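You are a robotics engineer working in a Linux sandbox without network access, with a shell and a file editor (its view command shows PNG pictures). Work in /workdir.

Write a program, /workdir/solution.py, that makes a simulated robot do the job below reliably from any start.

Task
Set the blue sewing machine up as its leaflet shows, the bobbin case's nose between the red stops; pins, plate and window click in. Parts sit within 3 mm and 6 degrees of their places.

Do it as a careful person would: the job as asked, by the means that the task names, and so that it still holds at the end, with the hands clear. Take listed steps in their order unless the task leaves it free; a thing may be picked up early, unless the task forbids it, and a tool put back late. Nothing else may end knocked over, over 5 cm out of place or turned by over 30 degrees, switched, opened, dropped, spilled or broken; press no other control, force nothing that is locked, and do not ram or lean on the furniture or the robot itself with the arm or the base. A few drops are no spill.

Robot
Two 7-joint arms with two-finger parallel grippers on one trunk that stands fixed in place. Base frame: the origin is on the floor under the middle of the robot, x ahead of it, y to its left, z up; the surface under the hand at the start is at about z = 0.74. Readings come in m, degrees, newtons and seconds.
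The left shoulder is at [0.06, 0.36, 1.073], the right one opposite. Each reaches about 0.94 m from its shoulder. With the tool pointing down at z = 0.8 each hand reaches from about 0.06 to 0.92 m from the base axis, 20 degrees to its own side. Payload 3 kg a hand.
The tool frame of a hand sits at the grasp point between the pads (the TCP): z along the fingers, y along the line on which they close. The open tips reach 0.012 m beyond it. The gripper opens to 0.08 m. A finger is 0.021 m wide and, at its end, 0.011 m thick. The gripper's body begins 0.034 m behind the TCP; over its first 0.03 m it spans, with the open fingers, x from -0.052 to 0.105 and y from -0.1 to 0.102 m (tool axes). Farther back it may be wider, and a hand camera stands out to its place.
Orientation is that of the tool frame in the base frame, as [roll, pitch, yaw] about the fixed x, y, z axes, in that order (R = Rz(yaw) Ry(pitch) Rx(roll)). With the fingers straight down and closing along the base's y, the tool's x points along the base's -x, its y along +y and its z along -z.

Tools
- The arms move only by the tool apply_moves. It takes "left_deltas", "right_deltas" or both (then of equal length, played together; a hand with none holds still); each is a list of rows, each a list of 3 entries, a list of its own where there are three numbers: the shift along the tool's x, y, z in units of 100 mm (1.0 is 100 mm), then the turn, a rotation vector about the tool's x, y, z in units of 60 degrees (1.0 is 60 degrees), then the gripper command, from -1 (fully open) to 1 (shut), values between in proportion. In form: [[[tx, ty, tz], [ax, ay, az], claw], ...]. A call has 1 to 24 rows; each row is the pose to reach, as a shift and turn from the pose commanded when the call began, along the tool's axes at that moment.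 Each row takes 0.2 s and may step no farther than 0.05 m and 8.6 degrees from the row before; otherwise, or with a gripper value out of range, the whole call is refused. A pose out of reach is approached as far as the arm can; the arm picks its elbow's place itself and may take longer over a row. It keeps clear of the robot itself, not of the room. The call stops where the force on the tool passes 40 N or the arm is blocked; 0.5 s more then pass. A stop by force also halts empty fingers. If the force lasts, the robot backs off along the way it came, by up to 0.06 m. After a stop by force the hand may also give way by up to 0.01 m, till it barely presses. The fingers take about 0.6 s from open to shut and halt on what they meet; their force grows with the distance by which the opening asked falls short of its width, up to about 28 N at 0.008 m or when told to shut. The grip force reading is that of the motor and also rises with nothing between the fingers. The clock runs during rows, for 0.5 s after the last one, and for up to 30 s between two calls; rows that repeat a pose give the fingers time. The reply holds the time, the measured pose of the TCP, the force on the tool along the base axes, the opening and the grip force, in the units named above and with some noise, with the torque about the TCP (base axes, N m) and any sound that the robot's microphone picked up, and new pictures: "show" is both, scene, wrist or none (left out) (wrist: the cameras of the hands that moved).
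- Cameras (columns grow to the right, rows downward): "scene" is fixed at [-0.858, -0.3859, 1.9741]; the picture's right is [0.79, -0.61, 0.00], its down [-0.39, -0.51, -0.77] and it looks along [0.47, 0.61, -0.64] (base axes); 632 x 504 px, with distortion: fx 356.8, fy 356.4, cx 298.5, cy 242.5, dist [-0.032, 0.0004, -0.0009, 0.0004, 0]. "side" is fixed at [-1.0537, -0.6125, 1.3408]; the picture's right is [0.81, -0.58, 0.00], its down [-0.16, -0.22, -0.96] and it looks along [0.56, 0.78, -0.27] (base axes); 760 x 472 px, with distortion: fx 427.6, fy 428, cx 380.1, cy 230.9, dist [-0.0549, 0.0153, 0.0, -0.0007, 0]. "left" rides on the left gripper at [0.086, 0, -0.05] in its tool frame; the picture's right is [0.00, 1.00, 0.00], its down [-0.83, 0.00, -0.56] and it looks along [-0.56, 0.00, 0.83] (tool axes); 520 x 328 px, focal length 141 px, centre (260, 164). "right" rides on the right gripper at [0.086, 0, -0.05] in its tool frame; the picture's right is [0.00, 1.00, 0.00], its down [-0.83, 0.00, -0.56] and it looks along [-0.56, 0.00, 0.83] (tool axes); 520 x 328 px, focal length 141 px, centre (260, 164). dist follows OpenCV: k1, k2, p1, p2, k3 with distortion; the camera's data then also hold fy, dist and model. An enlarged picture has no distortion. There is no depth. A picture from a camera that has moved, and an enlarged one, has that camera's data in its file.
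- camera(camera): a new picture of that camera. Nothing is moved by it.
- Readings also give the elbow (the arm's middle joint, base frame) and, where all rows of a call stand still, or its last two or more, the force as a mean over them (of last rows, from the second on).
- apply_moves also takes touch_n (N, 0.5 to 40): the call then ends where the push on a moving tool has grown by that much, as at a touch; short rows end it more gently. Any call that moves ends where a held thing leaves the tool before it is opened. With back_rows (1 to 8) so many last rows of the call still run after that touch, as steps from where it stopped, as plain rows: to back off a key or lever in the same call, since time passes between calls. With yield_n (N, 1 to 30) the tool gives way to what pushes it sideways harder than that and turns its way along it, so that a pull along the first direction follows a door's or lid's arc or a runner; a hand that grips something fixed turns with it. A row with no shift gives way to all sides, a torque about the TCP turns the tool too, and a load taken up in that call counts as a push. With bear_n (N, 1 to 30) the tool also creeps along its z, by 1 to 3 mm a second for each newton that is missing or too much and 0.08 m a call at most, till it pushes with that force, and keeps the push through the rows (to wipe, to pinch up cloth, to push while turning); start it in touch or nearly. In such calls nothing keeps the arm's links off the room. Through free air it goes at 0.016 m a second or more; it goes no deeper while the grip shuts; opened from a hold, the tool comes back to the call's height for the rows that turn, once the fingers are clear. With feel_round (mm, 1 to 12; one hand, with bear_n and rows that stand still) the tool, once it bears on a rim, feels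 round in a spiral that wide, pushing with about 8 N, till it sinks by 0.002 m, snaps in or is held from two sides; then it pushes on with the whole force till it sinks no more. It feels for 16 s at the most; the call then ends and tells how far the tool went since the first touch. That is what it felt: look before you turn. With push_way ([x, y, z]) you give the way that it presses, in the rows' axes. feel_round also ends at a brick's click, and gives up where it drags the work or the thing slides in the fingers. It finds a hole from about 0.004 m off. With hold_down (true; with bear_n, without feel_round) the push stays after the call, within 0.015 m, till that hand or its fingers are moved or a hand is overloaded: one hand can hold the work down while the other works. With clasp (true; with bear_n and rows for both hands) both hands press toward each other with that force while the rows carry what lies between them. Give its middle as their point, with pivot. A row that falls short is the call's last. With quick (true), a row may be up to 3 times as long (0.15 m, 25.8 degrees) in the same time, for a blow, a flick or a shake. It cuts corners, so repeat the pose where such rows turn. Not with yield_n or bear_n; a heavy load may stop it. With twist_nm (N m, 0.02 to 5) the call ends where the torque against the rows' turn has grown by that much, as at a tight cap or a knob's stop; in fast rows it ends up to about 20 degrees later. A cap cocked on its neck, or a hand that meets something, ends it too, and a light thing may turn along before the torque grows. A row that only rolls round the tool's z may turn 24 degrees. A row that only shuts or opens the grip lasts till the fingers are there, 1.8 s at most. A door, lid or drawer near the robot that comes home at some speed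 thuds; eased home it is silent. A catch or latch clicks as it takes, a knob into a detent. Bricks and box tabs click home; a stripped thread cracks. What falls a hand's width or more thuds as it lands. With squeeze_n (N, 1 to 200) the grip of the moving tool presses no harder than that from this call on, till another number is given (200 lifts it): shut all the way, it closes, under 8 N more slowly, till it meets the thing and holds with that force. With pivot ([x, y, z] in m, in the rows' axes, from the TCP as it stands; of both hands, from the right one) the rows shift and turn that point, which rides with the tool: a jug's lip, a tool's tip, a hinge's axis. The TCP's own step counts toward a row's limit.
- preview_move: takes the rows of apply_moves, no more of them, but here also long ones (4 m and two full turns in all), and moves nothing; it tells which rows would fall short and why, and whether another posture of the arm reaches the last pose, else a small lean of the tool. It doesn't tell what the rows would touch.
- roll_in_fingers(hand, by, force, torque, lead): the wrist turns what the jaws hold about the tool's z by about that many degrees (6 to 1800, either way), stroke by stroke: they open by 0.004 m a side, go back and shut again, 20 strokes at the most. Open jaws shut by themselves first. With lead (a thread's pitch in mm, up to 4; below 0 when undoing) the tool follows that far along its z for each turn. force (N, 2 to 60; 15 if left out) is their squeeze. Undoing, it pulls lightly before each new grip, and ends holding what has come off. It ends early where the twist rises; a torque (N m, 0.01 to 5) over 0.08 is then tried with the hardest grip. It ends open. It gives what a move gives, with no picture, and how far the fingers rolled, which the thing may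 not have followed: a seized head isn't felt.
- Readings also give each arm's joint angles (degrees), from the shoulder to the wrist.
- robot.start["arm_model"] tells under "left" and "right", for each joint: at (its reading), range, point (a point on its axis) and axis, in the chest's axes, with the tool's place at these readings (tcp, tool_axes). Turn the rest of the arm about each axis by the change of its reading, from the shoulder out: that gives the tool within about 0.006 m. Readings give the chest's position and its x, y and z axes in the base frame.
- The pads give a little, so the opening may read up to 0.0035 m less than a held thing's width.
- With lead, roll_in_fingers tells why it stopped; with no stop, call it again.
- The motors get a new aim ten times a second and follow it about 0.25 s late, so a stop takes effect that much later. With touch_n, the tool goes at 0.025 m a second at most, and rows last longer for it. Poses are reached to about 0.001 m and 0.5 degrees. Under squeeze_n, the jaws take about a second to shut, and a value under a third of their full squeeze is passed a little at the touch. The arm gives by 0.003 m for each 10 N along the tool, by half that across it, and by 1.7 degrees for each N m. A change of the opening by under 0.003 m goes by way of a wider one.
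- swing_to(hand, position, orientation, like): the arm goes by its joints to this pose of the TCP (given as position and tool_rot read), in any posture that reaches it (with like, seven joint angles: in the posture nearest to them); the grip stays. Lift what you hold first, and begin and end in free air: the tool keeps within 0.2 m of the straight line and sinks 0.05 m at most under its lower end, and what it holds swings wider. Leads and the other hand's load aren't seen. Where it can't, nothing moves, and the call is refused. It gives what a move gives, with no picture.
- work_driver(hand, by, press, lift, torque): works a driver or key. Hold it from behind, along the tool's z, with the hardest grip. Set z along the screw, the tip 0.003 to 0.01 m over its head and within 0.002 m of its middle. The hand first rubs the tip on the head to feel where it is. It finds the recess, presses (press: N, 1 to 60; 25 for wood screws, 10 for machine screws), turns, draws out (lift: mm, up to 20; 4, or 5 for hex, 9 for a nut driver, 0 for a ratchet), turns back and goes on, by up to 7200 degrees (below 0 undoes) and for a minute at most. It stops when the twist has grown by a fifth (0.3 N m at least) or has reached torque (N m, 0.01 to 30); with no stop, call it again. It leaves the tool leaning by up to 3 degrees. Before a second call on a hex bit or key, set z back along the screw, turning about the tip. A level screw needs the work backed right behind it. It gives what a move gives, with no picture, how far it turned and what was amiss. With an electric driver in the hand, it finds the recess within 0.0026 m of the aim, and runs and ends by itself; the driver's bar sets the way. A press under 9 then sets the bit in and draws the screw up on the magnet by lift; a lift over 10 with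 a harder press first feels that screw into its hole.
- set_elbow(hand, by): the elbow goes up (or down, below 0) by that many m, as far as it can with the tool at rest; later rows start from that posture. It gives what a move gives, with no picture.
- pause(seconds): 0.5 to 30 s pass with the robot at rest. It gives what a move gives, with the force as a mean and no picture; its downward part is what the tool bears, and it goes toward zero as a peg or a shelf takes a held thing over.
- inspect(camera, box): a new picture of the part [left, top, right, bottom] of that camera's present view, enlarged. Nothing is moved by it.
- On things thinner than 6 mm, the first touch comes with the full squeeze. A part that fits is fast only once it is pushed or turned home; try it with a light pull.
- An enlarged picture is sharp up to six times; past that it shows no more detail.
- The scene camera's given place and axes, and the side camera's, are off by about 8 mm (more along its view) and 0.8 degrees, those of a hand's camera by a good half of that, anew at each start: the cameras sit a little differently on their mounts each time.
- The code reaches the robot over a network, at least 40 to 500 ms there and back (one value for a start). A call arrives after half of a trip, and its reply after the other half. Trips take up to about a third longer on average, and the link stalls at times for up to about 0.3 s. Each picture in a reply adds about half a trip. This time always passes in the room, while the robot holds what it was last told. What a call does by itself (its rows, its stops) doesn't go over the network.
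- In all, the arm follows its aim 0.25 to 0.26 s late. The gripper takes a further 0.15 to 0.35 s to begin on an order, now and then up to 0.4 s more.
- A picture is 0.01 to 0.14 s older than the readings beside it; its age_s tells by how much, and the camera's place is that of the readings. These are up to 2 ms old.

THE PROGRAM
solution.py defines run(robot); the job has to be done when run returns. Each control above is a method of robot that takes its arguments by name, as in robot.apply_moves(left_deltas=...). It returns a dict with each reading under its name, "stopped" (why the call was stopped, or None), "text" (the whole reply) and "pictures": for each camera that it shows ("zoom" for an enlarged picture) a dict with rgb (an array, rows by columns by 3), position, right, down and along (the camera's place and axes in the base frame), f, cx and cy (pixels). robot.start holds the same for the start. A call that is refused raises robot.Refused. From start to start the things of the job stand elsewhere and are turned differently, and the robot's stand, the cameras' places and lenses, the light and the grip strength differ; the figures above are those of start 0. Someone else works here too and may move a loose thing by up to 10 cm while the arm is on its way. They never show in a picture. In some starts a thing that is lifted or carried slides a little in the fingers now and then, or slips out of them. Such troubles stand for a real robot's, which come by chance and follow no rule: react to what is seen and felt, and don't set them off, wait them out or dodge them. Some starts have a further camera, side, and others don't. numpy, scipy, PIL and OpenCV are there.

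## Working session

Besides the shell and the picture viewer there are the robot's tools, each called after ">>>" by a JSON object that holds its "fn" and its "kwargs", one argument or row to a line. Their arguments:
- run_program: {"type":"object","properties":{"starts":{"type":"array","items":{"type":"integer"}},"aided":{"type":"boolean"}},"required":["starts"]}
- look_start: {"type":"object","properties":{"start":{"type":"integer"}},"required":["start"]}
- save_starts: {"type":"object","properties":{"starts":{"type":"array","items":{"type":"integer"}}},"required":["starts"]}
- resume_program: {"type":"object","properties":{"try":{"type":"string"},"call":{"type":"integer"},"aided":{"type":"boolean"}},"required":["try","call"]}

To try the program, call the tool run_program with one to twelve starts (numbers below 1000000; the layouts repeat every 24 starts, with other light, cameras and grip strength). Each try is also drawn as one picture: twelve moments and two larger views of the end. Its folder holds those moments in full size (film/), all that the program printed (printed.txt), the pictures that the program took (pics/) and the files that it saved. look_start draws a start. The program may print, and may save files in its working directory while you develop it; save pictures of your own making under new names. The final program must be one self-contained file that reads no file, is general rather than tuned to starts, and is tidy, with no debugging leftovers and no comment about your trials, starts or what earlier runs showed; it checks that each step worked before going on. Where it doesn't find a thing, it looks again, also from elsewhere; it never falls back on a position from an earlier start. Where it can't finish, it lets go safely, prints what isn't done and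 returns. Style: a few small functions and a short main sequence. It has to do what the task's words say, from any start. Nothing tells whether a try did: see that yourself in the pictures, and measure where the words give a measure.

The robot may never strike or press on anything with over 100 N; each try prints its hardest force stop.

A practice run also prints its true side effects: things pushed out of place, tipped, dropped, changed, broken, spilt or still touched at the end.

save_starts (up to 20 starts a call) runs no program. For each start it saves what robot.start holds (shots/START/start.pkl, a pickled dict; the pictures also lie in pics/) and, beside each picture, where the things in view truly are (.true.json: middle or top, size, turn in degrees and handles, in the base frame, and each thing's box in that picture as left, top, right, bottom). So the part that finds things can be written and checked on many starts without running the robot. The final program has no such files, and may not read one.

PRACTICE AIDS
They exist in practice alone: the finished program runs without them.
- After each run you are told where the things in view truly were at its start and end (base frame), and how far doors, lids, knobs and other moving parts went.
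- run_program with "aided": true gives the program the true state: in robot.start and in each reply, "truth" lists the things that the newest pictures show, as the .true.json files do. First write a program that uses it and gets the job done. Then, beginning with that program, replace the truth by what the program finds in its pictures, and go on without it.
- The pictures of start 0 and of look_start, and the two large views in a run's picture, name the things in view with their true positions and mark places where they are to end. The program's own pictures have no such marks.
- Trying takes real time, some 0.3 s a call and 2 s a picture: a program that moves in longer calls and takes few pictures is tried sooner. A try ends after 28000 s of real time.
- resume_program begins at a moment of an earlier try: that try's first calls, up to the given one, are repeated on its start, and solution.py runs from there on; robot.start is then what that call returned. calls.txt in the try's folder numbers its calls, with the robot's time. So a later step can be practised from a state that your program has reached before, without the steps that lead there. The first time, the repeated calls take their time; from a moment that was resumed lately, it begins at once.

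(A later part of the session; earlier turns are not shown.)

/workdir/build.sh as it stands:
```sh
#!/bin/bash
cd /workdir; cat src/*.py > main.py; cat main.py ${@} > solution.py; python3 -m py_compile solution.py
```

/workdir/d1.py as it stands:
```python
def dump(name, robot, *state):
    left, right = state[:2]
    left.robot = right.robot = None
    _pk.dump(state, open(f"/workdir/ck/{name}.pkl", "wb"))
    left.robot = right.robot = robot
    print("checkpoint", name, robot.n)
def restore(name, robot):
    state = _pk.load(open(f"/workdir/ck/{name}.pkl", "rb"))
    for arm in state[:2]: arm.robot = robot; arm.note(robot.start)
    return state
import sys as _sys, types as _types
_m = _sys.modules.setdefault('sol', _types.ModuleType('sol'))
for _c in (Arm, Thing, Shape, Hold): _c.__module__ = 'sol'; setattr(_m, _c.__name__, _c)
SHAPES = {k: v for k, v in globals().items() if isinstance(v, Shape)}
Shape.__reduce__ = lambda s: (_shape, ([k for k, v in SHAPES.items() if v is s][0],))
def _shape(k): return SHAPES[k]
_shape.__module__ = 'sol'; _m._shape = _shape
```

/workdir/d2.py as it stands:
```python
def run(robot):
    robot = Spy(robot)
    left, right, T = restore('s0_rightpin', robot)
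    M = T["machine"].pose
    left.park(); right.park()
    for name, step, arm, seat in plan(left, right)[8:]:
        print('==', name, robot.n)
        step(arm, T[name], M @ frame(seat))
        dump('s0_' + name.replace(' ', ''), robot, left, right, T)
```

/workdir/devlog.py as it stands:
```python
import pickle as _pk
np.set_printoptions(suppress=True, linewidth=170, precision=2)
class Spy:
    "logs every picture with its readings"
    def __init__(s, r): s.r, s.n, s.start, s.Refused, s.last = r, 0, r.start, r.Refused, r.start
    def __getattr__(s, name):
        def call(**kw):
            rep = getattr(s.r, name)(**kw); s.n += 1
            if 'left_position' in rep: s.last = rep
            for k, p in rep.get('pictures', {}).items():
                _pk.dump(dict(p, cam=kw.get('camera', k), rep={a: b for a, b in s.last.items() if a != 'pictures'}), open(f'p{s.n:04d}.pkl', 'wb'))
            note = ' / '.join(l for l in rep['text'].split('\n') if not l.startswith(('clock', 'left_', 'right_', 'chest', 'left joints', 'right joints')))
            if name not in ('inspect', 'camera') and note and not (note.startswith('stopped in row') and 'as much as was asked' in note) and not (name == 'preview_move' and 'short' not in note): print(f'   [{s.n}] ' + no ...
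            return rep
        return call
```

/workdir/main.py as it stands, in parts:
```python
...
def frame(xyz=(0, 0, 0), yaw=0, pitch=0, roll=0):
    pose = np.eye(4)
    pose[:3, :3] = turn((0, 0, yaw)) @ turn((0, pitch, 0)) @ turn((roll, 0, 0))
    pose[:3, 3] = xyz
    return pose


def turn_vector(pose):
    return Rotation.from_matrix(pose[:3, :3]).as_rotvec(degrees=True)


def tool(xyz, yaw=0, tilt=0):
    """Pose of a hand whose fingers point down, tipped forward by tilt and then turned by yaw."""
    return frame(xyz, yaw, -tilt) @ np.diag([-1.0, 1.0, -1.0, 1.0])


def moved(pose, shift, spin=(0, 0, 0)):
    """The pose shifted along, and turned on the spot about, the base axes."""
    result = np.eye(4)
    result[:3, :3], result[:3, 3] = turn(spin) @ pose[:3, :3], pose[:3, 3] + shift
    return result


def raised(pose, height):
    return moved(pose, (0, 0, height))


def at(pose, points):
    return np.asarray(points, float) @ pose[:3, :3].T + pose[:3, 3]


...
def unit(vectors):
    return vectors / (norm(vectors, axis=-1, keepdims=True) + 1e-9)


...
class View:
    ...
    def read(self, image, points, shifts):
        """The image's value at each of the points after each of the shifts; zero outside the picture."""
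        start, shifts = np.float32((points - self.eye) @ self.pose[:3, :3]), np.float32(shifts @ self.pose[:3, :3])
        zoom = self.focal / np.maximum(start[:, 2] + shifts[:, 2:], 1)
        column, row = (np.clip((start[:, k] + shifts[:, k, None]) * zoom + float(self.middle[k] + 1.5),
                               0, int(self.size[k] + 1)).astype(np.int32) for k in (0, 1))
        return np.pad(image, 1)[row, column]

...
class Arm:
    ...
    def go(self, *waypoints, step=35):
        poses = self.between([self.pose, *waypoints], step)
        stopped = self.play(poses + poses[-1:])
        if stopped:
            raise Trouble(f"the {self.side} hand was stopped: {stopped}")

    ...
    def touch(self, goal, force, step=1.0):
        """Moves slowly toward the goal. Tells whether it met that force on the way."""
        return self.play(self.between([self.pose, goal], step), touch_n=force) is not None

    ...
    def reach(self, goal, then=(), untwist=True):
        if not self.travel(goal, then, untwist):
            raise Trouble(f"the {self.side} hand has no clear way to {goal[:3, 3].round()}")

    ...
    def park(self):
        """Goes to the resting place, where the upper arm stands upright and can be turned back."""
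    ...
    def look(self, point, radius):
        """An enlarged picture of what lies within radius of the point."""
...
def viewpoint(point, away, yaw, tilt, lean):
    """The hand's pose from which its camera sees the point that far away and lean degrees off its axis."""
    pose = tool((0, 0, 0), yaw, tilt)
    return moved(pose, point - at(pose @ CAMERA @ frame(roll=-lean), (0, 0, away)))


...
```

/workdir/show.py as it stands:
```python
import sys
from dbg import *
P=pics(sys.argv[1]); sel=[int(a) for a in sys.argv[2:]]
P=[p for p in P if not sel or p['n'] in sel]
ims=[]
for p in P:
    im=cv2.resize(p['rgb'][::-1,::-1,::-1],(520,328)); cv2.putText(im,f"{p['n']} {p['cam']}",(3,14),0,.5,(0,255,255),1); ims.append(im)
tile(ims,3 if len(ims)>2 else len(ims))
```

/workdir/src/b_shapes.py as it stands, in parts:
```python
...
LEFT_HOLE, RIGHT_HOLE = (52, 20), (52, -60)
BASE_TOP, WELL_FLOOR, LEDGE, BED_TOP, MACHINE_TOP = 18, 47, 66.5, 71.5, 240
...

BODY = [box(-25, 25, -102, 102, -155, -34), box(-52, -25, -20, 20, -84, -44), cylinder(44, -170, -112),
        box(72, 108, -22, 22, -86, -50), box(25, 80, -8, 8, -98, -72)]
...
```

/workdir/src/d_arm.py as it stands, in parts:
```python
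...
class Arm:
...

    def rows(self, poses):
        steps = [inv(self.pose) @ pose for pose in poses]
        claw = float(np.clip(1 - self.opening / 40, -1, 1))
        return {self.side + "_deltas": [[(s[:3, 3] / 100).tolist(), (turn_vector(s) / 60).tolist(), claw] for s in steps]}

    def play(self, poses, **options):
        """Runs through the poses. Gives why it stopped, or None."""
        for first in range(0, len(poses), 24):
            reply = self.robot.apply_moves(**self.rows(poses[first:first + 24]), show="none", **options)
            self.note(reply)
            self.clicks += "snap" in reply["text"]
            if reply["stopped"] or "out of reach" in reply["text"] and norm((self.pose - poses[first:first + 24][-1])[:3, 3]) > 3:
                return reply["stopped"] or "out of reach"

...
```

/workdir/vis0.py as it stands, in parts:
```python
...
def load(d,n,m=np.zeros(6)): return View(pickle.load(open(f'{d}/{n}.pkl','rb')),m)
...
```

>>> {"fn": "resume_program", "kwargs": {
  "try": "021_start0",
  "call": 326
}}

```text
start 0: the program crashed; ended at 562 s after 22 calls; force stops 0; side effects: sm felt1 is still touched; picture: runs/024_start0/film.png
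truly, at the start (base frame, m): rotary hook middle [0.564, 0.068, 0.746], turned -2.0 degrees; bobbin case middle [0.568, 0.171, 0.746], turned 163.0 degrees; wound bobbin middle [0.561, 0.228, 0.746], turned -105.0 degrees; bare bobbin middle [0.564, 0.324, 0.746], turned -115.0 degrees; flat-bed attachment middle [0.812, 0.263, 0.766], turned 92.0 degrees; spool felt middle [0.69, 0.18, 0.755], turned -90.0 degrees; spool felt middle [0.69, 0.11, 0.755], turned -90.0 degrees; sewing cone middle [0.804, 0.398, 0.788], turned 13.0 degrees; thread spool middle [0.712, 0.015, 0.768], turned 77.0 degrees; spool holder middle [0.63, 0.004, 0.746], turned -112.0 degrees; hook plate middle [0.69, 0.315, 0.755], turned -90.0 degrees; bobbin window middle [0.69, 0.235, 0.758], turned -90.0 degrees; spool pin middle [0.837, 0.102, 0.793], turned -86.0 degrees; spool pin middle [0.84, 0.047, 0.793], turned -86.0 degrees; blue sewing machine stitch dial middle [0.665, -0.312, 0.875], turned to 0.0 degrees (shut 0.0, open 240.0); blue sewing machine handwheel middle [0.708, -0.374, 0.925], turned to 0.0 degrees (shut 0.0, open 360.0)
truly, at the end (base frame, m): bare bobbin middle [0.564, 0.324, 0.746], turned -115.0 degrees; flat-bed attachment middle [0.585, -0.125, 0.786], turned 90.0 degrees; spool felt middle [0.69, 0.18, 0.755], turned -90.0 degrees; spool felt middle [0.69, 0.11, 0.796], turned -90.0 degrees; sewing cone middle [0.804, 0.398, 0.788], turned 13.0 degrees; thread spool middle [0.712, 0.015, 0.768], turned 77.0 degrees; spool holder middle [0.63, 0.004, 0.746], turned -112.0 degrees; hook plate middle [0.64, -0.095, 0.81], turned -90.0 degrees; bobbin window middle [0.64, -0.095, 0.815], turned -90.0 degrees; spool pin middle [0.71, -0.18, 1.009], turned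 60.0 degrees; spool pin middle [0.71, -0.26, 1.009], turned -166.0 degrees; small parts board middle [0.69, 0.225, 0.746], turned -90.0 degrees; spool pin block middle [0.839, 0.074, 0.751], turned -86.0 degrees; blue sewing machine handwheel middle [0.708, -0.374, 0.925], turned to -0.0 degrees (shut 0.0, open 360.0); leaflet middle [0.984, 0.2, 0.873], turned -90.0 degrees; blue sewing machine stitch dial middle [0.665, -0.312, 0.875], turned to 0.0 degrees (shut 0.0, open 240.0)
truly, parts that move: blue sewing machine stitch dial turns from 0 (shut) to 240 (open) degrees: 0 at the start, 0 to 0 on the way, 0 at the end; blue sewing machine handwheel turns from 0 (shut) to 360 (open) degrees: 0 at the start, 0 to 0 on the way, -0 at the end
  swung left [-10.3, -8.1, 2.4, 117.6, 0.3, 70.6, -8.1] [-0.2   0.1  -0.12]
  swung right [-1.9, -8.1, -5.7, 117.5, -0.6, 70.4, -7.2] [ 0.6   0.   -0.02]
== left felt 6
   [7] right hand would fall short: row 6, 7, 8 (row 6: joint 7 at its end (1 is at the shoulder); short by 0.024 m and 66.0 degrees; another posture of the arm reaches the last pose)
   [8] right hand would fall short: row 6, 7, 8 (row 6: joint 7 at its end (1 is at the shoulder); short by 0.02 m and 59.0 degrees; another posture of the arm reaches the last pose)
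   [9] right hand would fall short: row 6, 7, 8 (row 6: joint 7 at its end (1 is at the shoulder); short by 0.025 m and 70.0 degrees; another posture of the arm reaches the last pose)
   [10] right hand would fall short: row 6, 7, 8 (row 6: joint 7 at its end (1 is at the shoulder); short by 0.025 m and 74.0 degrees; another posture of the arm reaches the last pose)
  left way (30, -10, (0, 0)) 4.8 (150, -10, (0, 0)) 5.1
  measure left felt [0.17 0.44 0.  ] 0.0 0.91
  measure left felt [ 0.28 -0.23  0.  ] 0.0 0.88
  width 44.900000000000006
   [21] left hand would fall short: row 6, 7, 8 (row 6: joint 7 at its end (1 is at the shoulder); short by 0.007 m and 56.0 degrees; another posture of the arm reaches the last pose)
   [22] left hand would fall short: row 7, 8, 9, 10 (row 7: joint 7 at its end (1 is at the shoulder); short by 0.007 m and 56.0 degrees; another posture of the arm reaches the last pose)
Traceback (most recent call last):
  File "solution.py", line 1071, in run
    step(arm, T[name], M @ frame(seat))
    ~~~~^^^^^^^^^^^^^^^^^^^^^^^^^^^^^^^
  File "solution.py", line 1005, in step
    fetch(arm, part, hold, ways(arm, part, raised(seat, leave + 8), hold, entry + 13 - leave))
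    ~~~~~^^^^^^^^^^^^^^^^^^^^^^^^^^^^^^^^^^^^^^^^^^^^^^^^^^^^^^^^^^^^^^^^^^^^^^^^^^^^^^^^^^^^^
  File "solution.py", line 831, in fetch
    put_down(helper, place)
    ~~~~~~~~^^^^^^^^^^^^^^^
  File "solution.py", line 915, in put_down
    arm.reach(raised(place @ inv(arm.grip), 25))
    ~~~~~~~~~^^^^^^^^^^^^^^^^^^^^^^^^^^^^^^^^^^^
  File "solution.py", line 591, in reach
    raise Trouble(f"the {self.side} hand has no clear way to {goal[:3, 3].round()}")
<run_path>.Trouble: the left hand has no clear way to [508. -70. 779.]
```

```bash
cd /workdir; python3 -c "
import pickle,numpy as np
s=pickle.load(open('shots/0/start.pkl','rb'))
for k in ('left','right'):
    print(k)
    for a,b in s['arm_model'][k].items(): print('  ',a,b)
print(s.keys())
"; grep -n "" runs/024_start0/calls.txt | tail -24 | cut -c1-260
```

```text
left
   at [1.58, -9.41, 4.17, 133.71, 0.83, 55.67, 5.23]
   range [[-164.0, 164.0], [-99.0, 99.0], [-164.0, 164.0], [6.0, 174.0], [-164.0, 164.0], [-33.0, 179.0], [-209.0, 119.0]]
   point [[0.06, 0.36, 0.0], [0.06, 0.36, 0.0], [0.0084, 0.3614, 0.3118], [0.0893, 0.3532, 0.3252], [0.4514, 0.3189, 0.1768], [0.4514, 0.3189, 0.1768], [0.539, 0.3108, 0.0698]]
   axis [[0.0, 0.0, -1.0], [0.0275, 0.9996, 0.0], [0.1634, -0.0045, -0.9866], [0.0992, 0.995, 0.0119], [-0.8225, 0.0753, 0.5638], [0.0911, 0.9958, 0.0], [-0.0001, 0.0, 1.0]]
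   slides [False, False, False, False, False, False, False]
   tcp [0.539, 0.3108, -0.0302]
   tool_axes [[-1.0, 0.0, -0.0001], [0.0, 1.0, 0.0], [0.0001, 0.0, -1.0]]
right
   at [12.12, 4.69, 4.74, 109.58, -0.42, 65.74, 17.02]
   range [[-164.0, 164.0], [-99.0, 99.0], [-164.0, 164.0], [6.0, 174.0], [-164.0, 164.0], [-33.0, 179.0], [-209.0, 119.0]]
   point [[0.06, -0.36, 0.0], [0.06, -0.36, 0.0], [0.0852, -0.3546, 0.3149], [0.1639, -0.3307, 0.3082], [0.5313, -0.2189, 0.2257], [0.5313, -0.2189, 0.2257], [0.6154, -0.1931, 0.1187]]
   axis [[0.0, 0.0, 1.0], [-0.2099, 0.9777, 0.0], [0.0799, 0.0172, 0.9967], [-0.2898, 0.9571, 0.0068], [0.8718, 0.2669, -0.4108], [-0.2927, 0.9562, 0.0], [0.0, 0.0, -1.0]]
   slides [False, False, False, False, False, False, False]
   tcp [0.6154, -0.1931, 0.0187]
   tool_axes [[-1.0, 0.0, 0.0], [0.0, 1.0, 0.0], [0.0, 0.0, -1.0]]
dict_keys(['stopped', 'text', 'clock', 'left_position', 'left_tool_rot', 'left_force', 'left_wrist_torque', 'left_gripper_width', 'left_grasp_force', 'left_joint angles', 'left_elbow', 'right_position', 'right_tool_rot', 'right_force', 'right_wrist_torque', 'right_gripper_width', 'right_grasp_force', 'right_joint angles', 'right_elbow', 'chest position', 'chest axes', 'pictures', 'arm_model'])
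325:325 507.4 s apply_moves
326:326 507.9 s apply_moves
327:327 508.1 s preview_move
328:328 510.0 s apply_moves
329:329 514.1 s swing_to
330:330 514.3 s preview_move
331:331 516.5 s apply_moves
332:332 521.1 s swing_to
333:333 527.4 s preview_move
334:334 528.9 s preview_move
335:335 532.0 s preview_move
336:336 534.6 s preview_move
337:337 546.7 s preview_move
338:338 550.2 s apply_moves
339:339 550.3 s inspect
340:340 550.7 s preview_move
341:341 551.9 s apply_moves
342:342 551.9 s inspect
343:343 554.9 s apply_moves
344:344 557.4 s apply_moves
345:345 559.3 s apply_moves
346:346 560.5 s apply_moves
347:347 561.3 s preview_move
348:348 562.1 s preview_move
```

```bash
cd /workdir; python3 - <<'E'
p='src/d_arm.py'; s=open(p).read()
old=s[s.index("    def rows(self, poses):"):s.index("    def play(")]
new='''    def rows(self, poses):
        rows, spin, claw = [], np.zeros(3), float(np.clip(1 - self.opening / 40, -1, 1))
        for step in inv(self.pose) @ np.array(poses):
            short = turn_vector(step)
            spin = min(short, short - 360 * unit(short), key=lambda way: norm(way - spin))
            rows.append([(step[:3, 3] / 100).tolist(), (spin / 60).tolist(), claw])
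        return {self.side + "_deltas": rows}

'''
s=s.replace(old,new); open(p,'w').write(s)
E
./build.sh devlog.py d1.py d2.py
```

```text
(no output)
```

>>> {"fn": "resume_program", "kwargs": {
  "try": "021_start0",
  "call": 326
}}

```text
start 0: the program crashed; ended at 634 s after 58 calls; force stops 0; side effects: sm box is still touched; picture: runs/025_start0/film.png
truly, at the start (base frame, m): rotary hook middle [0.564, 0.068, 0.746], turned -2.0 degrees; bobbin case middle [0.568, 0.171, 0.746], turned 163.0 degrees; wound bobbin middle [0.561, 0.228, 0.746], turned -105.0 degrees; bare bobbin middle [0.564, 0.324, 0.746], turned -115.0 degrees; flat-bed attachment middle [0.812, 0.263, 0.766], turned 92.0 degrees; spool felt middle [0.69, 0.18, 0.755], turned -90.0 degrees; spool felt middle [0.69, 0.11, 0.755], turned -90.0 degrees; sewing cone middle [0.804, 0.398, 0.788], turned 13.0 degrees; thread spool middle [0.712, 0.015, 0.768], turned 77.0 degrees; spool holder middle [0.63, 0.004, 0.746], turned -112.0 degrees; hook plate middle [0.69, 0.315, 0.755], turned -90.0 degrees; bobbin window middle [0.69, 0.235, 0.758], turned -90.0 degrees; spool pin middle [0.837, 0.102, 0.793], turned -86.0 degrees; spool pin middle [0.84, 0.047, 0.793], turned -86.0 degrees; blue sewing machine stitch dial middle [0.665, -0.312, 0.875], turned to 0.0 degrees (shut 0.0, open 240.0); blue sewing machine handwheel middle [0.708, -0.374, 0.925], turned to 0.0 degrees (shut 0.0, open 360.0)
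truly, at the end (base frame, m): flat-bed attachment middle [0.585, -0.124, 0.786], turned 90.0 degrees; spool felt middle [0.508, -0.07, 0.742], turned 60.0 degrees; spool felt middle [0.71, -0.181, 0.982], turned 90.0 degrees; sewing cone middle [0.804, 0.398, 0.788], turned 13.0 degrees; thread spool middle [0.712, 0.015, 0.768], turned 77.0 degrees; spool holder middle [0.63, 0.004, 0.746], turned -112.0 degrees; hook plate middle [0.64, -0.095, 0.81], turned -90.0 degrees; bobbin window middle [0.64, -0.095, 0.815], turned -90.0 degrees; spool pin middle [0.71, -0.18, 1.009], turned 60.0 degrees; blue sewing machine middle [0.658, -0.199, 0.869], turned -90.0 degrees; blue sewing machine stitch dial middle [0.665, -0.312, 0.875], turned to 0.0 degrees (shut 0.0, open 240.0); small parts board middle [0.69, 0.225, 0.746], turned -90.0 degrees; spool pin block middle [0.839, 0.074, 0.751], turned -86.0 degrees; blue sewing machine handwheel middle [0.708, -0.374, 0.925], turned to -0.0 degrees (shut 0.0, open 360.0)
truly, parts that move: blue sewing machine stitch dial turns from 0 (shut) to 240 (open) degrees: 0 at the start, 0 to 0 on the way, 0 at the end; blue sewing machine handwheel turns from 0 (shut) to 360 (open) degrees: 0 at the start, 0 to 0 on the way, -0 at the end
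  swung left [-12.7, -8.2, 4.7, 117.7, 0.5, 70.4, -8.2] [-0.1  -0.1  -0.12]
  swung right [-4.1, -8.2, -3.4, 117.7, -0.7, 70.3, -7.2] [-0.3   0.4  -0.12]
== left felt 6
  right way (180, -10, (0, 0)) 3.6 (0, -10, (0, 0)) 10.8
  measure left felt [0.32 0.51 0.  ] 0.0 0.92
  measure left felt [0.28 0.04 0.  ] 0.0 0.93
  width 44.6
  held 44.6 agree 0.88 0.9 shift 0.14 [ 0.67  0.01 -0.79] [-0.   -0.32  0.  ]
  lowered [ 0.56 -0.57 33.9 ]
  measure left felt [-0.19 -0.42  0.  ] -0.0 0.79
checkpoint s0_leftfelt 27
== right felt 27
  left way (0, -10, (0, 0)) 4.8 (150, -10, (0, 0)) 5.1
  measure right felt [0.46 0.14 0.  ] 0.0 0.93
  measure right felt [-0.19  0.18  0.  ] 0.0 0.91
  width 44.8
  held 44.8 agree 0.85 0.9 shift 0.37 [-0.26  0.57 -0.69] [0.31 0.54 0.  ]
  put down [-0.19  0.17  0.1 ]
  swung left [-10.9, -8.2, 3.0, 117.8, 0.4, 70.1, -8.0] [ 0.3  -0.1  -0.32]
  right way (135, -10, (0, 0)) 5.1 (0, -10, (0, 0)) 10.8
  measure right felt [ 0.22 -0.27  0.  ] 0.0 0.98
  measure right felt [-0.08 -0.17  0.  ] 0.0 0.97
Traceback (most recent call last):
  File "solution.py", line 1074, in run
    step(arm, T[name], M @ frame(seat))
    ~~~~^^^^^^^^^^^^^^^^^^^^^^^^^^^^^^^
  File "solution.py", line 1008, in step
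    fetch(arm, part, hold, ways(arm, part, raised(seat, leave + 8), hold, entry + 13 - leave))
    ~~~~~^^^^^^^^^^^^^^^^^^^^^^^^^^^^^^^^^^^^^^^^^^^^^^^^^^^^^^^^^^^^^^^^^^^^^^^^^^^^^^^^^^^^^
  File "solution.py", line 836, in fetch
    if not pick(arm, thing, hold, there):
           ~~~~^^^^^^^^^^^^^^^^^^^^^^^^^
  File "solution.py", line 818, in pick
    grasp(arm, thing, hold, hold.grip(*later))
    ~~~~~^^^^^^^^^^^^^^^^^^^^^^^^^^^^^^^^^^^^^
  File "solution.py", line 799, in grasp
    raise Trouble(f"the fingers met something above the {thing.name}")
<run_path>.Trouble: the fingers met something above the right felt
```

```bash
cd /workdir; tail -3 runs/025_start0/calls.txt; cat > d3.py <<'E'
def run(robot):
    robot = Spy(robot)
    left, right, T = restore('s0_leftfelt', robot)
    print(right.pose, robot.start['right_force'], robot.start['right_wrist_torque'])
    print(at(inv(right.pose), at(T['attachment'].pose, [(x,y,52) for x in (-21,21) for y in (-78,-40,0,40,78)])))
    left.reach(viewpoint(at(right.pose,(60,0,-30)), 260, -45, 10, 20))
    left.look(at(right.pose,(60,0,-30)), 80)
E
./build.sh devlog.py d1.py d3.py
```

```text
382 631.6 s apply_moves
383 631.7 s inspect
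384 633.8 s apply_moves
```

>>> {"fn": "resume_program", "kwargs": {
  "try": "025_start0",
  "call": 384
}}

```text
start 0: the program crashed; ended at 634 s after 2 calls; force stops 0; side effects: sm box is still touched; picture: runs/026_start0/film.png
truly, at the start (base frame, m): rotary hook middle [0.564, 0.068, 0.746], turned -2.0 degrees; bobbin case middle [0.568, 0.171, 0.746], turned 163.0 degrees; wound bobbin middle [0.561, 0.228, 0.746], turned -105.0 degrees; bare bobbin middle [0.564, 0.324, 0.746], turned -115.0 degrees; flat-bed attachment middle [0.812, 0.263, 0.766], turned 92.0 degrees; spool felt middle [0.69, 0.18, 0.755], turned -90.0 degrees; spool felt middle [0.69, 0.11, 0.755], turned -90.0 degrees; sewing cone middle [0.804, 0.398, 0.788], turned 13.0 degrees; thread spool middle [0.712, 0.015, 0.768], turned 77.0 degrees; spool holder middle [0.63, 0.004, 0.746], turned -112.0 degrees; hook plate middle [0.69, 0.315, 0.755], turned -90.0 degrees; bobbin window middle [0.69, 0.235, 0.758], turned -90.0 degrees; spool pin middle [0.837, 0.102, 0.793], turned -86.0 degrees; spool pin middle [0.84, 0.047, 0.793], turned -86.0 degrees; blue sewing machine stitch dial middle [0.665, -0.312, 0.875], turned to 0.0 degrees (shut 0.0, open 240.0); blue sewing machine handwheel middle [0.708, -0.374, 0.925], turned to 0.0 degrees (shut 0.0, open 360.0)
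truly, at the end (base frame, m): flat-bed attachment middle [0.585, -0.125, 0.786], turned 90.0 degrees; spool felt middle [0.508, -0.07, 0.742], turned 60.0 degrees; spool felt middle [0.71, -0.18, 0.982], turned 90.0 degrees; sewing cone middle [0.804, 0.398, 0.788], turned 13.0 degrees; thread spool middle [0.712, 0.015, 0.768], turned 77.0 degrees; spool holder middle [0.63, 0.004, 0.746], turned -112.0 degrees; hook plate middle [0.64, -0.095, 0.81], turned -90.0 degrees; bobbin window middle [0.64, -0.095, 0.815], turned -90.0 degrees; spool pin middle [0.71, -0.18, 1.009], turned 60.0 degrees; blue sewing machine middle [0.658, -0.199, 0.869], turned -90.0 degrees; blue sewing machine stitch dial middle [0.665, -0.312, 0.875], turned to 0.0 degrees (shut 0.0, open 240.0); small parts board middle [0.69, 0.225, 0.746], turned -90.0 degrees; spool pin block middle [0.839, 0.074, 0.751], turned -86.0 degrees; blue sewing machine handwheel middle [0.708, -0.374, 0.925], turned to -0.0 degrees (shut 0.0, open 360.0)
truly, parts that move: blue sewing machine stitch dial turns from 0 (shut) to 240 (open) degrees: 0 at the start, 0 to 0 on the way, 0 at the end; blue sewing machine handwheel turns from 0 (shut) to 360 (open) degrees: 0 at the start, 0 to 0 on the way, -0 at the end
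[[  0.7   -0.71   0.12 507.9 ]
 [ -0.7   -0.71  -0.12 -68.6 ]
 [  0.17  -0.    -0.99 773.1 ]
 [  0.     0.     0.     1.  ]] [-0.5, -0.7, -0.4] [-0.01, 0.02, -0.01]
[[138.96  54.38 -14.  ]
 [112.45  27.53 -18.49]
 [ 84.54  -0.73 -23.21]
 [ 56.62 -28.99 -27.93]
 [ 30.11 -55.84 -32.42]
 [168.2   24.66  -8.95]
 [141.69  -2.19 -13.44]
 [113.78 -30.45 -18.16]
 [ 85.86 -58.71 -22.88]
 [ 59.35 -85.56 -27.37]]
   [1] left hand would fall short: row 2 (row 2: the arm would meet the other arm; short by 0.123 m and 11.0 degrees; no clear posture reaches the last pose from here)
   [2] left hand would fall short: row 3, 4 (row 3: the arm would meet the other arm; short by 0.123 m and 11.0 degrees; no clear posture reaches the last pose from here)
Traceback (most recent call last):
  File "solution.py", line 1072, in run
    left.reach(viewpoint(at(right.pose,(60,0,-30)), 260, -45, 10, 20))
    ~~~~~~~~~~^^^^^^^^^^^^^^^^^^^^^^^^^^^^^^^^^^^^^^^^^^^^^^^^^^^^^^^^
  File "solution.py", line 594, in reach
    raise Trouble(f"the {self.side} hand has no clear way to {goal[:3, 3].round()}")
<run_path>.Trouble: the left hand has no clear way to [446.  -7. 891.]
```

```bash
cd /workdir; grep -i -E "checkpoint|pressed|lowered" runs/018_start0/printed.txt | tail -5; cat > d3.py <<'E'
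def run(robot):
    robot = Spy(robot)
    st = _pk.load(open('/workdir/ck/s0_rightpin.pkl','rb'))
    left, right, T = restore('s0_rightpin', robot)
    M = T['machine'].pose
    left.held = right.held = None
    left.park(); right.park()
    top = at(M, (*LEFT_HOLE, MACHINE_TOP + 76))
    right.opening = 0
    right.reach(tool(top + (0, 0, 40)))
    for y in (0, 20, 30, 50, 75, 95):
        row = []
        for x in (-56, -45, -35, -28, -22, 22, 28, 35, 45, 60, 75, 90, 104, 112):
            if y >= 50 and (x > 76 or x < -46): row.append('   .'); continue
            p = lambda z: tool(top) @ frame((-x, -y, -z))
            right.go(moved(right.pose, (0, 0, (p(-14) - right.pose)[2, 3] + (35 if x == 22 or not [r for r in row if '.' not in r] else 0))), raised(p(-14), 35 if x == 22 or not [r for r in row if '.' not in r] else 0), p(-22))
            hit = right.touch(p(-60), 2, 2)
            row.append(f"{at(inv(right.pose), top)[2]:4.0f}" if hit else '   -')
        print('y', y, ' '.join(row))
E
./build.sh devlog.py d1.py d3.py
```

```text
checkpoint s0_heldpin0 29
checkpoint s0_pin0 44
```

>>> {"fn": "resume_program", "kwargs": {
  "try": "018_start0",
  "call": 270
}}

```text
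start 0: the program crashed; ended at 496 s after 37 calls; force stops 0; side effects: none; picture: runs/027_start0/film.png
truly, at the start (base frame, m): rotary hook middle [0.564, 0.068, 0.746], turned -2.0 degrees; bobbin case middle [0.568, 0.171, 0.746], turned 163.0 degrees; wound bobbin middle [0.561, 0.228, 0.746], turned -105.0 degrees; bare bobbin middle [0.564, 0.324, 0.746], turned -115.0 degrees; flat-bed attachment middle [0.812, 0.263, 0.766], turned 92.0 degrees; spool felt middle [0.69, 0.18, 0.755], turned -90.0 degrees; spool felt middle [0.69, 0.11, 0.755], turned -90.0 degrees; sewing cone middle [0.804, 0.398, 0.788], turned 13.0 degrees; thread spool middle [0.712, 0.015, 0.768], turned 77.0 degrees; spool holder middle [0.63, 0.004, 0.746], turned -112.0 degrees; hook plate middle [0.69, 0.315, 0.755], turned -90.0 degrees; bobbin window middle [0.69, 0.235, 0.758], turned -90.0 degrees; spool pin middle [0.837, 0.102, 0.793], turned -86.0 degrees; spool pin middle [0.84, 0.047, 0.793], turned -86.0 degrees; blue sewing machine stitch dial middle [0.665, -0.312, 0.875], turned to 0.0 degrees (shut 0.0, open 240.0); blue sewing machine handwheel middle [0.708, -0.374, 0.925], turned to 0.0 degrees (shut 0.0, open 360.0)
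truly, at the end (base frame, m): flat-bed attachment middle [0.585, -0.125, 0.786], turned 90.0 degrees; spool felt middle [0.69, 0.18, 0.755], turned -90.0 degrees; spool felt middle [0.69, 0.11, 0.755], turned -90.0 degrees; sewing cone middle [0.804, 0.398, 0.788], turned 13.0 degrees; thread spool middle [0.712, 0.015, 0.768], turned 77.0 degrees; spool holder middle [0.63, 0.004, 0.746], turned -112.0 degrees; hook plate middle [0.64, -0.095, 0.81], turned -90.0 degrees; bobbin window middle [0.64, -0.095, 0.815], turned -90.0 degrees; spool pin middle [0.709, -0.18, 1.011], turned 61.0 degrees; spool pin middle [0.841, 0.047, 0.793], turned -86.0 degrees; blue sewing machine stitch dial middle [0.665, -0.312, 0.875], turned to 0.0 degrees (shut 0.0, open 240.0); blue sewing machine middle [0.658, -0.199, 0.869], turned -90.0 degrees; spool pin block middle [0.839, 0.074, 0.751], turned -86.0 degrees
truly, parts that move: blue sewing machine stitch dial turns from 0 (shut) to 240 (open) degrees: 0 at the start, 0 to 0 on the way, 0 at the end; blue sewing machine handwheel turns from 0 (shut) to 360 (open) degrees: 0 at the start, 0 to 0 on the way, -0 at the end
  swung left [-12.3, -8.1, 4.3, 117.6, 0.5, 70.5, -8.2] [-0.3  -0.4  -0.22]
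  swung right [-3.2, -8.1, -4.3, 117.6, -0.7, 70.3, -7.4] [0.7  0.2  0.28]
y 0    -  -43  -43  -32  -32  -32  -32    -    -    -  -60  -50    -    -
   [37] right hand out of reach, approached as far as the arm can: row 3 (row 3: the arm is stretched; short by 0.027 m and 0.0 degrees)
Traceback (most recent call last):
  File "solution.py", line 1082, in run
    right.go(moved(right.pose, (0, 0, (p(-14) - right.pose)[2, 3] + (35 if x == 22 or not [r for r in row if '.' not in r] else 0))), raised(p(-14), 35 if x == 22 or not [r for r in row if '.' not in r] else 0), p(-22))
    ~~~~~~~~^^^^^^^^^^^^^^^^^^^^^^^^^^^^^^^^^^^^^^^^^^^^^^^^^^^^^^^^^^^^^^^^^^^^^^^^^^^^^^^^^^^^^^^^^^^^^^^^^^^^^^^^^^^^^^^^^^^^^^^^^^^^^^^^^^^^^^^^^^^^^^^^^^^^^^^^^^^^^^^^^^^^^^^^^^^^^^^^^^^^^^^^^^^^^^^^^^^^^^^^^^^^^^^
  File "solution.py", line 500, in go
    raise Trouble(f"the {self.side} hand was stopped: {stopped}")
<run_path>.Trouble: the right hand was stopped: out of reach
```

```bash
cd /workdir; cat > d3.py <<'E'
def run(robot):
    robot = Spy(robot)
    left, right, T = restore('s0_rightpin', robot)
    M = T['machine'].pose
    left.held = right.held = None
    left.park(); right.park()
    top = at(M, (*LEFT_HOLE, MACHINE_TOP + 78))
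    right.opening = 0
    right.reach(tool(top + (0, 0, 40)))
    for y, xs in ((0, (-55, -53, -50, 32, 34, 36, 70, 80, 100, 105, 108)), (20, (-55,-45, -34, 34, 75, 90, 100)), (26, (-45, 90)), (56, (-36, -33, -30, 28, 31, 34, 37)), (95, (-34,-30, -26, 26, 30, 34)), (101, (0,)), (104,(0,)), (107,(0,))):
        row = []
        for x in xs:
            p = lambda z: tool(top) @ frame((-x, -y, -z))
            up = 30 if y < 30 and (not row or x in (32, 34, 90)) else -22
            right.go(moved(right.pose, (0, 0, (p(up) - right.pose)[2, 3])), p(up), p(-22))
            hit = right.touch(p(-62), 2, 2)
            row.append(f"{x}:{at(inv(right.pose), top)[2]:.0f}" if hit else f'{x}:-')
        print('y', y, ' '.join(row))
E
./build.sh devlog.py d1.py d3.py
```

```text
(no output)
```

>>> {"fn": "resume_program", "kwargs": {
  "try": "018_start0",
  "call": 270
}}

```text
start 0: the program crashed; ended at 487 s after 31 calls; force stops 0; side effects: none; picture: runs/028_start0/film.png
truly, at the start (base frame, m): rotary hook middle [0.564, 0.068, 0.746], turned -2.0 degrees; bobbin case middle [0.568, 0.171, 0.746], turned 163.0 degrees; wound bobbin middle [0.561, 0.228, 0.746], turned -105.0 degrees; bare bobbin middle [0.564, 0.324, 0.746], turned -115.0 degrees; flat-bed attachment middle [0.812, 0.263, 0.766], turned 92.0 degrees; spool felt middle [0.69, 0.18, 0.755], turned -90.0 degrees; spool felt middle [0.69, 0.11, 0.755], turned -90.0 degrees; sewing cone middle [0.804, 0.398, 0.788], turned 13.0 degrees; thread spool middle [0.712, 0.015, 0.768], turned 77.0 degrees; spool holder middle [0.63, 0.004, 0.746], turned -112.0 degrees; hook plate middle [0.69, 0.315, 0.755], turned -90.0 degrees; bobbin window middle [0.69, 0.235, 0.758],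 turned -90.0 degrees; spool pin middle [0.837, 0.102, 0.793], turned -86.0 degrees; spool pin middle [0.84, 0.047, 0.793], turned -86.0 degrees; blue sewing machine stitch dial middle [0.665, -0.312, 0.875], turned to 0.0 degrees (shut 0.0, open 240.0); blue sewing machine handwheel middle [0.708, -0.374, 0.925], turned to 0.0 degrees (shut 0.0, open 360.0)
truly, at the end (base frame, m): flat-bed attachment middle [0.585, -0.125, 0.786], turned 90.0 degrees; spool felt middle [0.69, 0.18, 0.755], turned -90.0 degrees; spool felt middle [0.69, 0.11, 0.755], turned -90.0 degrees; sewing cone middle [0.804, 0.398, 0.788], turned 13.0 degrees; thread spool middle [0.712, 0.015, 0.768], turned 77.0 degrees; spool holder middle [0.63, 0.004, 0.746], turned -112.0 degrees; hook plate middle [0.64, -0.095, 0.81], turned -90.0 degrees; bobbin window middle [0.64, -0.095, 0.815], turned -90.0 degrees; spool pin middle [0.709, -0.18, 1.011], turned 61.0 degrees; spool pin middle [0.841, 0.047, 0.793], turned -86.0 degrees; blue sewing machine stitch dial middle [0.665, -0.312, 0.875], turned to 0.0 degrees (shut 0.0, open 240.0); blue sewing machine middle [0.658, -0.199, 0.869], turned -90.0 degrees; spool pin block middle [0.839, 0.074, 0.751], turned -86.0 degrees
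truly, parts that move: blue sewing machine stitch dial turns from 0 (shut) to 240 (open) degrees: 0 at the start, 0 to 0 on the way, 0 at the end; blue sewing machine handwheel turns from 0 (shut) to 360 (open) degrees: 0 at the start, 0 to 0 on the way, 0 at the end
  swung left [-9.4, -8.2, 1.6, 117.7, 0.1, 70.4, -8.0] [-0.4  -0.2  -0.02]
  swung right [-7.2, -8.2, -0.6, 117.6, -0.1, 70.4, -7.7] [0.1  0.2  0.18]
y 0 -55:- -53:-45 -50:-45 32:-34 34:-34 36:- 70:- 80:-58 100:-59 105:- 108:-
   [31] right hand out of reach, approached as far as the arm can: row 3 (row 3: the arm is stretched; short by 0.021 m and 0.0 degrees)
Traceback (most recent call last):
  File "solution.py", line 1081, in run
    right.go(moved(right.pose, (0, 0, (p(up) - right.pose)[2, 3])), p(up), p(-22))
    ~~~~~~~~^^^^^^^^^^^^^^^^^^^^^^^^^^^^^^^^^^^^^^^^^^^^^^^^^^^^^^^^^^^^^^^^^^^^^^
  File "solution.py", line 500, in go
    raise Trouble(f"the {self.side} hand was stopped: {stopped}")
<run_path>.Trouble: the right hand was stopped: out of reach
```

```bash
cd /workdir; python3 - <<'E'
s=open('d3.py').read()
a=s.index("    for y, xs in"); b=s.index("        row = []")
s=s[:a]+"    for y, xs in ((35, (-45, -36, -33, 33, 36)), (56, (-36, -33, -30, 28, 31, 34, 37)), (80, (-36, -33, -30, 28, 31, 34, 37)), (95, (-34,-30, -26, 26, 30, 34)), (101, (0, 20, 28)), (104,(0,)), (107,(0,)), (22, (-45, 90)), (16, (90,))):\n"+s[b:]
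s=s.replace("up = 30 if y < 30 and (not row or x in (32, 34, 90)) else -22","up = 20 if y < 40 and (not row or x in (33, 90)) else -22")
open('d3.py','w').write(s)
E
./build.sh devlog.py d1.py d3.py
```

```text
(no output)
```

>>> {"fn": "resume_program", "kwargs": {
  "try": "018_start0",
  "call": 270
}}

```text
start 0: the program ran to its end; ended at 576 s after 74 calls; force stops 0; side effects: none; picture: runs/029_start0/film.png
truly, at the start (base frame, m): rotary hook middle [0.564, 0.068, 0.746], turned -2.0 degrees; bobbin case middle [0.568, 0.171, 0.746], turned 163.0 degrees; wound bobbin middle [0.561, 0.228, 0.746], turned -105.0 degrees; bare bobbin middle [0.564, 0.324, 0.746], turned -115.0 degrees; flat-bed attachment middle [0.812, 0.263, 0.766], turned 92.0 degrees; spool felt middle [0.69, 0.18, 0.755], turned -90.0 degrees; spool felt middle [0.69, 0.11, 0.755], turned -90.0 degrees; sewing cone middle [0.804, 0.398, 0.788], turned 13.0 degrees; thread spool middle [0.712, 0.015, 0.768], turned 77.0 degrees; spool holder middle [0.63, 0.004, 0.746], turned -112.0 degrees; hook plate middle [0.69, 0.315, 0.755], turned -90.0 degrees; bobbin window middle [0.69, 0.235, 0.758], turned -90.0 degrees; spool pin middle [0.837, 0.102, 0.793], turned -86.0 degrees; spool pin middle [0.84, 0.047, 0.793], turned -86.0 degrees; blue sewing machine stitch dial middle [0.665, -0.312, 0.875], turned to 0.0 degrees (shut 0.0, open 240.0); blue sewing machine handwheel middle [0.708, -0.374, 0.925], turned to 0.0 degrees (shut 0.0, open 360.0)
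truly, at the end (base frame, m): flat-bed attachment middle [0.585, -0.125, 0.786], turned 90.0 degrees; spool felt middle [0.69, 0.18, 0.755], turned -90.0 degrees; spool felt middle [0.69, 0.11, 0.755], turned -90.0 degrees; sewing cone middle [0.804, 0.398, 0.788], turned 13.0 degrees; thread spool middle [0.712, 0.015, 0.768], turned 77.0 degrees; spool holder middle [0.63, 0.004, 0.746], turned -112.0 degrees; hook plate middle [0.64, -0.095, 0.81], turned -90.0 degrees; bobbin window middle [0.64, -0.095, 0.815], turned -90.0 degrees; spool pin middle [0.711, -0.18, 1.01], turned 62.0 degrees; spool pin middle [0.841, 0.047, 0.793], turned -86.0 degrees; blue sewing machine stitch dial middle [0.665, -0.312, 0.875], turned to 0.0 degrees (shut 0.0, open 240.0); blue sewing machine middle [0.658, -0.199, 0.869], turned -90.0 degrees; spool pin block middle [0.839, 0.074, 0.751], turned -86.0 degrees
truly, parts that move: blue sewing machine stitch dial turns from 0 (shut) to 240 (open) degrees: 0 at the start, 0 to 0 on the way, 0 at the end; blue sewing machine handwheel turns from 0 (shut) to 360 (open) degrees: 0 at the start, 0 to 0 on the way, -0 at the end
  swung left [-9.4, -8.2, 1.6, 117.7, 0.1, 70.4, -8.0] [-0.4  -0.2  -0.02]
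  swung right [-4.2, -8.2, -3.3, 117.6, -0.6, 70.4, -7.4] [0.   0.2  0.28]
y 35 -45:-49 -36:-41 -33:-38 33:-34 36:-42
y 56 -36:-34 -33:-32 -30:-31 28:-31 31:-32 34:-35 37:-38
   [34] heard: snap / stopped in row 14 (right hand): touch
y 80 -36:-44 -33:-42 -30:-35 28:-34 31:-34 34:-43 37:-55
y 95 -34:- -30:-35 -26:-35 26:-35 30:-35 34:-
y 101 0:-36 20:-36 28:-37
y 104 0:-
y 107 0:-
y 22 -45:-61 90:-
y 16 90:-
```

```bash
cd /workdir; sed -i 's/BODY = \[box(-25, 25, -102, 102, -155, -34)/BODY = [box(-32, 32, -102, 102, -125, -34)/' src/b_shapes.py; grep -n "^BODY" -A1 src/b_shapes.py; sed -i "s/restore('s0_rightpin'/restore('s0_leftfelt'/; s/\[8:\]/[9:]/; s/    left.park(); right.park()//" d2.py; ./build.sh devlog.py d1.py d2.py
```

```text
99:BODY = [box(-32, 32, -102, 102, -125, -34), box(-52, -25, -20, 20, -84, -44), cylinder(44, -170, -112),
100-        box(72, 108, -22, 22, -86, -50), box(25, 80, -8, 8, -98, -72)]
```

>>> {"fn": "resume_program", "kwargs": {
  "try": "025_start0",
  "call": 353
}}

```text
start 0: the program crashed; ended at 973 s after 169 calls; force stops 0; side effects: none; picture: runs/030_start0/film.png
truly, at the start (base frame, m): rotary hook middle [0.564, 0.068, 0.746], turned -2.0 degrees; bobbin case middle [0.568, 0.171, 0.746], turned 163.0 degrees; wound bobbin middle [0.561, 0.228, 0.746], turned -105.0 degrees; bare bobbin middle [0.564, 0.324, 0.746], turned -115.0 degrees; flat-bed attachment middle [0.812, 0.263, 0.766], turned 92.0 degrees; spool felt middle [0.69, 0.18, 0.755], turned -90.0 degrees; spool felt middle [0.69, 0.11, 0.755], turned -90.0 degrees; sewing cone middle [0.804, 0.398, 0.788], turned 13.0 degrees; thread spool middle [0.712, 0.015, 0.768], turned 77.0 degrees; spool holder middle [0.63,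 0.004, 0.746], turned -112.0 degrees; hook plate middle [0.69, 0.315, 0.755], turned -90.0 degrees; bobbin window middle [0.69, 0.235, 0.758], turned -90.0 degrees; spool pin middle [0.837, 0.102, 0.793], turned -86.0 degrees; spool pin middle [0.84, 0.047, 0.793], turned -86.0 degrees; blue sewing machine stitch dial middle [0.665, -0.312, 0.875], turned to 0.0 degrees (shut 0.0, open 240.0); blue sewing machine handwheel middle [0.708, -0.374, 0.925], turned to 0.0 degrees (shut 0.0, open 360.0)
truly, at the end (base frame, m): bare bobbin middle [0.697, -0.328, 0.989], turned -84.0 degrees; flat-bed attachment middle [0.585, -0.125, 0.786], turned 90.0 degrees; spool felt middle [0.71, -0.26, 0.982], turned -90.0 degrees; spool felt middle [0.71, -0.18, 0.982], turned 90.0 degrees; sewing cone middle [0.71, -0.177, 1.032], turned 88.0 degrees; thread spool middle [0.709, -0.26, 1.012], turned -133.0 degrees; spool holder middle [0.63, 0.004, 0.746], turned -112.0 degrees; hook plate middle [0.64, -0.095, 0.81], turned -90.0 degrees; bobbin window middle [0.64, -0.095, 0.815], turned -90.0 degrees; spool pin middle [0.71, -0.18, 1.009], turned 60.0 degrees; blue sewing machine middle [0.658, -0.199, 0.869], turned -90.0 degrees; spool pin block middle [0.839, 0.074, 0.751], turned -86.0 degrees; small parts board middle [0.69, 0.225, 0.746], turned -90.0 degrees; blue sewing machine stitch dial middle [0.665, -0.312, 0.875], turned to 0.0 degrees (shut 0.0, open 240.0); leaflet middle [0.984, 0.2, 0.873], turned -90.0 degrees; blue sewing machine handwheel middle [0.708, -0.374, 0.925], turned to -0.0 degrees (shut 0.0, open 360.0)
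truly, parts that move: blue sewing machine stitch dial turns from 0 (shut) to 240 (open) degrees: 0 at the start, 0 to 0 on the way, 0 at the end; blue sewing machine handwheel turns from 0 (shut) to 360 (open) degrees: 0 at the start, 0 to 0 on the way, -0 at the end
 cone [ 0.17 -0.01  0.  ] 0.0 0.9
  measure cone [0.24 0.1  0.  ] 0.0 0.89
  width 28.1
  held 28.1 agree 0.89 0.91 shift 1.59 [-3.61 -0.09  0.83] [ 0.   1.3 -0. ]
  put down [ 0.31  0.19 -0.1 ]
  right way (30, -35, (0, 0)) 12.0 (105, -35, (0, 0)) 12.0
  measure cone [0.11 0.62 0.  ] -0.0 0.7
  measure cone [ 0.07 -0.2   0.  ] -0.0 0.72
  width 28.400000000000002
  held 28.4 agree 0.82 0.9 shift 1.78 [ 0.44 -3.18  0.87] [-1.69 -0.44 -0.  ]
  lowered [ 0.28 -1.03  0.94]
  measure cone [0.02 2.77 0.  ] -0.0 0.86
checkpoint s0_cone 134
== bare bobbin 134
  right way (210, -45, (0, 0)) 8.4 (270, -45, (0, 0)) 10.8
  measure bare bobbin [ 0.12 -0.    0.  ] -0.0 0.98
  measure bare bobbin [-0.15 -0.22  0.  ] -0.0 0.93
  width 19.0
  held 18.9 agree 0.52 0.6 shift 0.17 [0.15 0.04 0.38] [ 0.16 -0.    0.  ]
  lowered [ 0.69 -0.43 15.  ]
   [156] the right tool went since the first touch: [0.0002, 0.0, -0.0118] / stopped in row 3 (right hand): it sank and bears again, or is held from two sides
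  lowered [ 0.79 -0.13  3.2 ]
   [158] the right tool went since the first touch: [0.0008, 0.0003, -0.0039] / stopped in row 3 (right hand): it sank and bears again, or is held from two sides
  lowered [ 1.49 -0.03  0.2 ]
  measure bare bobbin [ 1.74 -0.62  0.  ] -0.0 0.64
checkpoint s0_barebobbin 162
== spool holder 162
  right way (90, -35, (0, 0)) 10.9 (285, -35, (0, 0)) 10.5
  measure spool holder [0.89 0.65 0.  ] -0.0 0.64
  measure spool holder [-0.03 -1.57  0.  ] -0.0 0.49
Traceback (most recent call last):
  File "solution.py", line 1074, in run
    step(arm, T[name], M @ frame(seat))
    ~~~~^^^^^^^^^^^^^^^^^^^^^^^^^^^^^^^
  File "solution.py", line 1008, in step
    fetch(arm, part, hold, ways(arm, part, raised(seat, leave + 8), hold, entry + 13 - leave))
    ~~~~~^^^^^^^^^^^^^^^^^^^^^^^^^^^^^^^^^^^^^^^^^^^^^^^^^^^^^^^^^^^^^^^^^^^^^^^^^^^^^^^^^^^^^
  File "solution.py", line 825, in fetch
    if pick(arm, thing, hold, there, 3):
       ~~~~^^^^^^^^^^^^^^^^^^^^^^^^^^^^
  File "solution.py", line 818, in pick
    grasp(arm, thing, hold, hold.grip(*later))
    ~~~~~^^^^^^^^^^^^^^^^^^^^^^^^^^^^^^^^^^^^^
  File "solution.py", line 797, in grasp
    raise Trouble(f"the {thing.name} is not where it was")
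<run_path>.Trouble: the spool holder is not where it was
```

```bash
cd /workdir; cat runs/030_start0/printed.txt | head -42; python3 show.py runs/030_start0; python3 -c "
import cv2; print(cv2.imread('v/a.png').shape)"
```

```text
== right felt 0
  left way (0, -10, (0, 0)) 4.8 (150, -10, (0, 0)) 5.1
  measure right felt [0.4  0.39 0.  ] 0.0 0.93
  measure right felt [-0.18 -0.02  0.  ] 0.0 0.92
  width 44.900000000000006
  held 44.9 agree 0.86 0.84 shift 0.18 [-0.33  0.39 -0.42] [0.28 0.48 0.  ]
  put down [ 0.11 -0.25 -0.2 ]
  swung left [-9.8, -7.9, 1.9, 117.4, 0.3, 70.8, -8.1] [ 0.3  -0.3  -0.52]
  right way (150, -10, (0, 0)) 5.1 (0, -10, (0, 0)) 10.8
  measure right felt [ 0.14 -0.4   0.  ] -0.0 0.98
  measure right felt [ 0.25 -0.12  0.  ] -0.0 0.97
  width 44.6
  held 44.6 agree 0.81 0.89 shift 0.37 [ 0.56  0.19 -0.97] [-0.   -0.35 -0.  ]
  lowered [ 0.05  0.26 33.7 ]
  measure right felt [-0.05  0.37  0.  ] -0.0 0.8
checkpoint s0_rightfelt 46
== spool 46
  left way (270, 15, (0, 0)) 11.4 (0, 15, (0, 0)) 11.4
  measure spool [ 0.34 -0.02  0.  ] 0.0 0.9
  measure spool [-0.04 -0.11  0.  ] 0.0 0.79
  width 27.400000000000002
  held 27.4 agree 0.58 0.7 shift 0.92 [-2.38 -0.11  0.08] [ 0.    0.22 -0.  ]
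  put down [-0.14 -0.02  0.18]
  swung left [-3.8, -8.2, -3.8, 117.7, -0.4, 70.3, -7.3] [-0.2  -0.2  -0.02]
  right way (120, -35, (0, 0)) 12.0 (180, -35, (0, 0)) 12.0
  measure spool [2.68 0.02 0.  ] 0.0 0.99
  measure spool [ 0.19 -0.32  0.  ] 0.0 0.9
  width 28.2
  held 28.2 agree 0.64 0.87 shift 1.14 [ 1.98 -0.19  0.17] [ 0.   -1.53 -0.  ]
  lowered [ 0.58 -0.16  0.29]
  measure spool [-0.09 -0.    0.  ] -0.0 0.73
checkpoint s0_spool 90
== cone 90
  left way (0, 0, (0, 0)) 12.0 (0, 0, (0, 0)) 12.0
  measure cone [ 0.17 -0.01  0.  ] 0.0 0.9
  measure cone [0.24 0.1  0.  ] 0.0 0.89
  width 28.1
  held 28.1 agree 0.89 0.91 shift 1.59 [-3.61 -0.09  0.83] [ 0.   1.3 -0. ]
  put down [ 0.31  0.19 -0.1 ]
  right way (30, -35, (0, 0)) 12.0 (105, -35, (0, 0)) 12.0
  measure cone [0.11 0.62 0.  ] -0.0 0.7
  measure cone [ 0.07 -0.2   0.  ] -0.0 0.72
(2952, 1560, 3)
```

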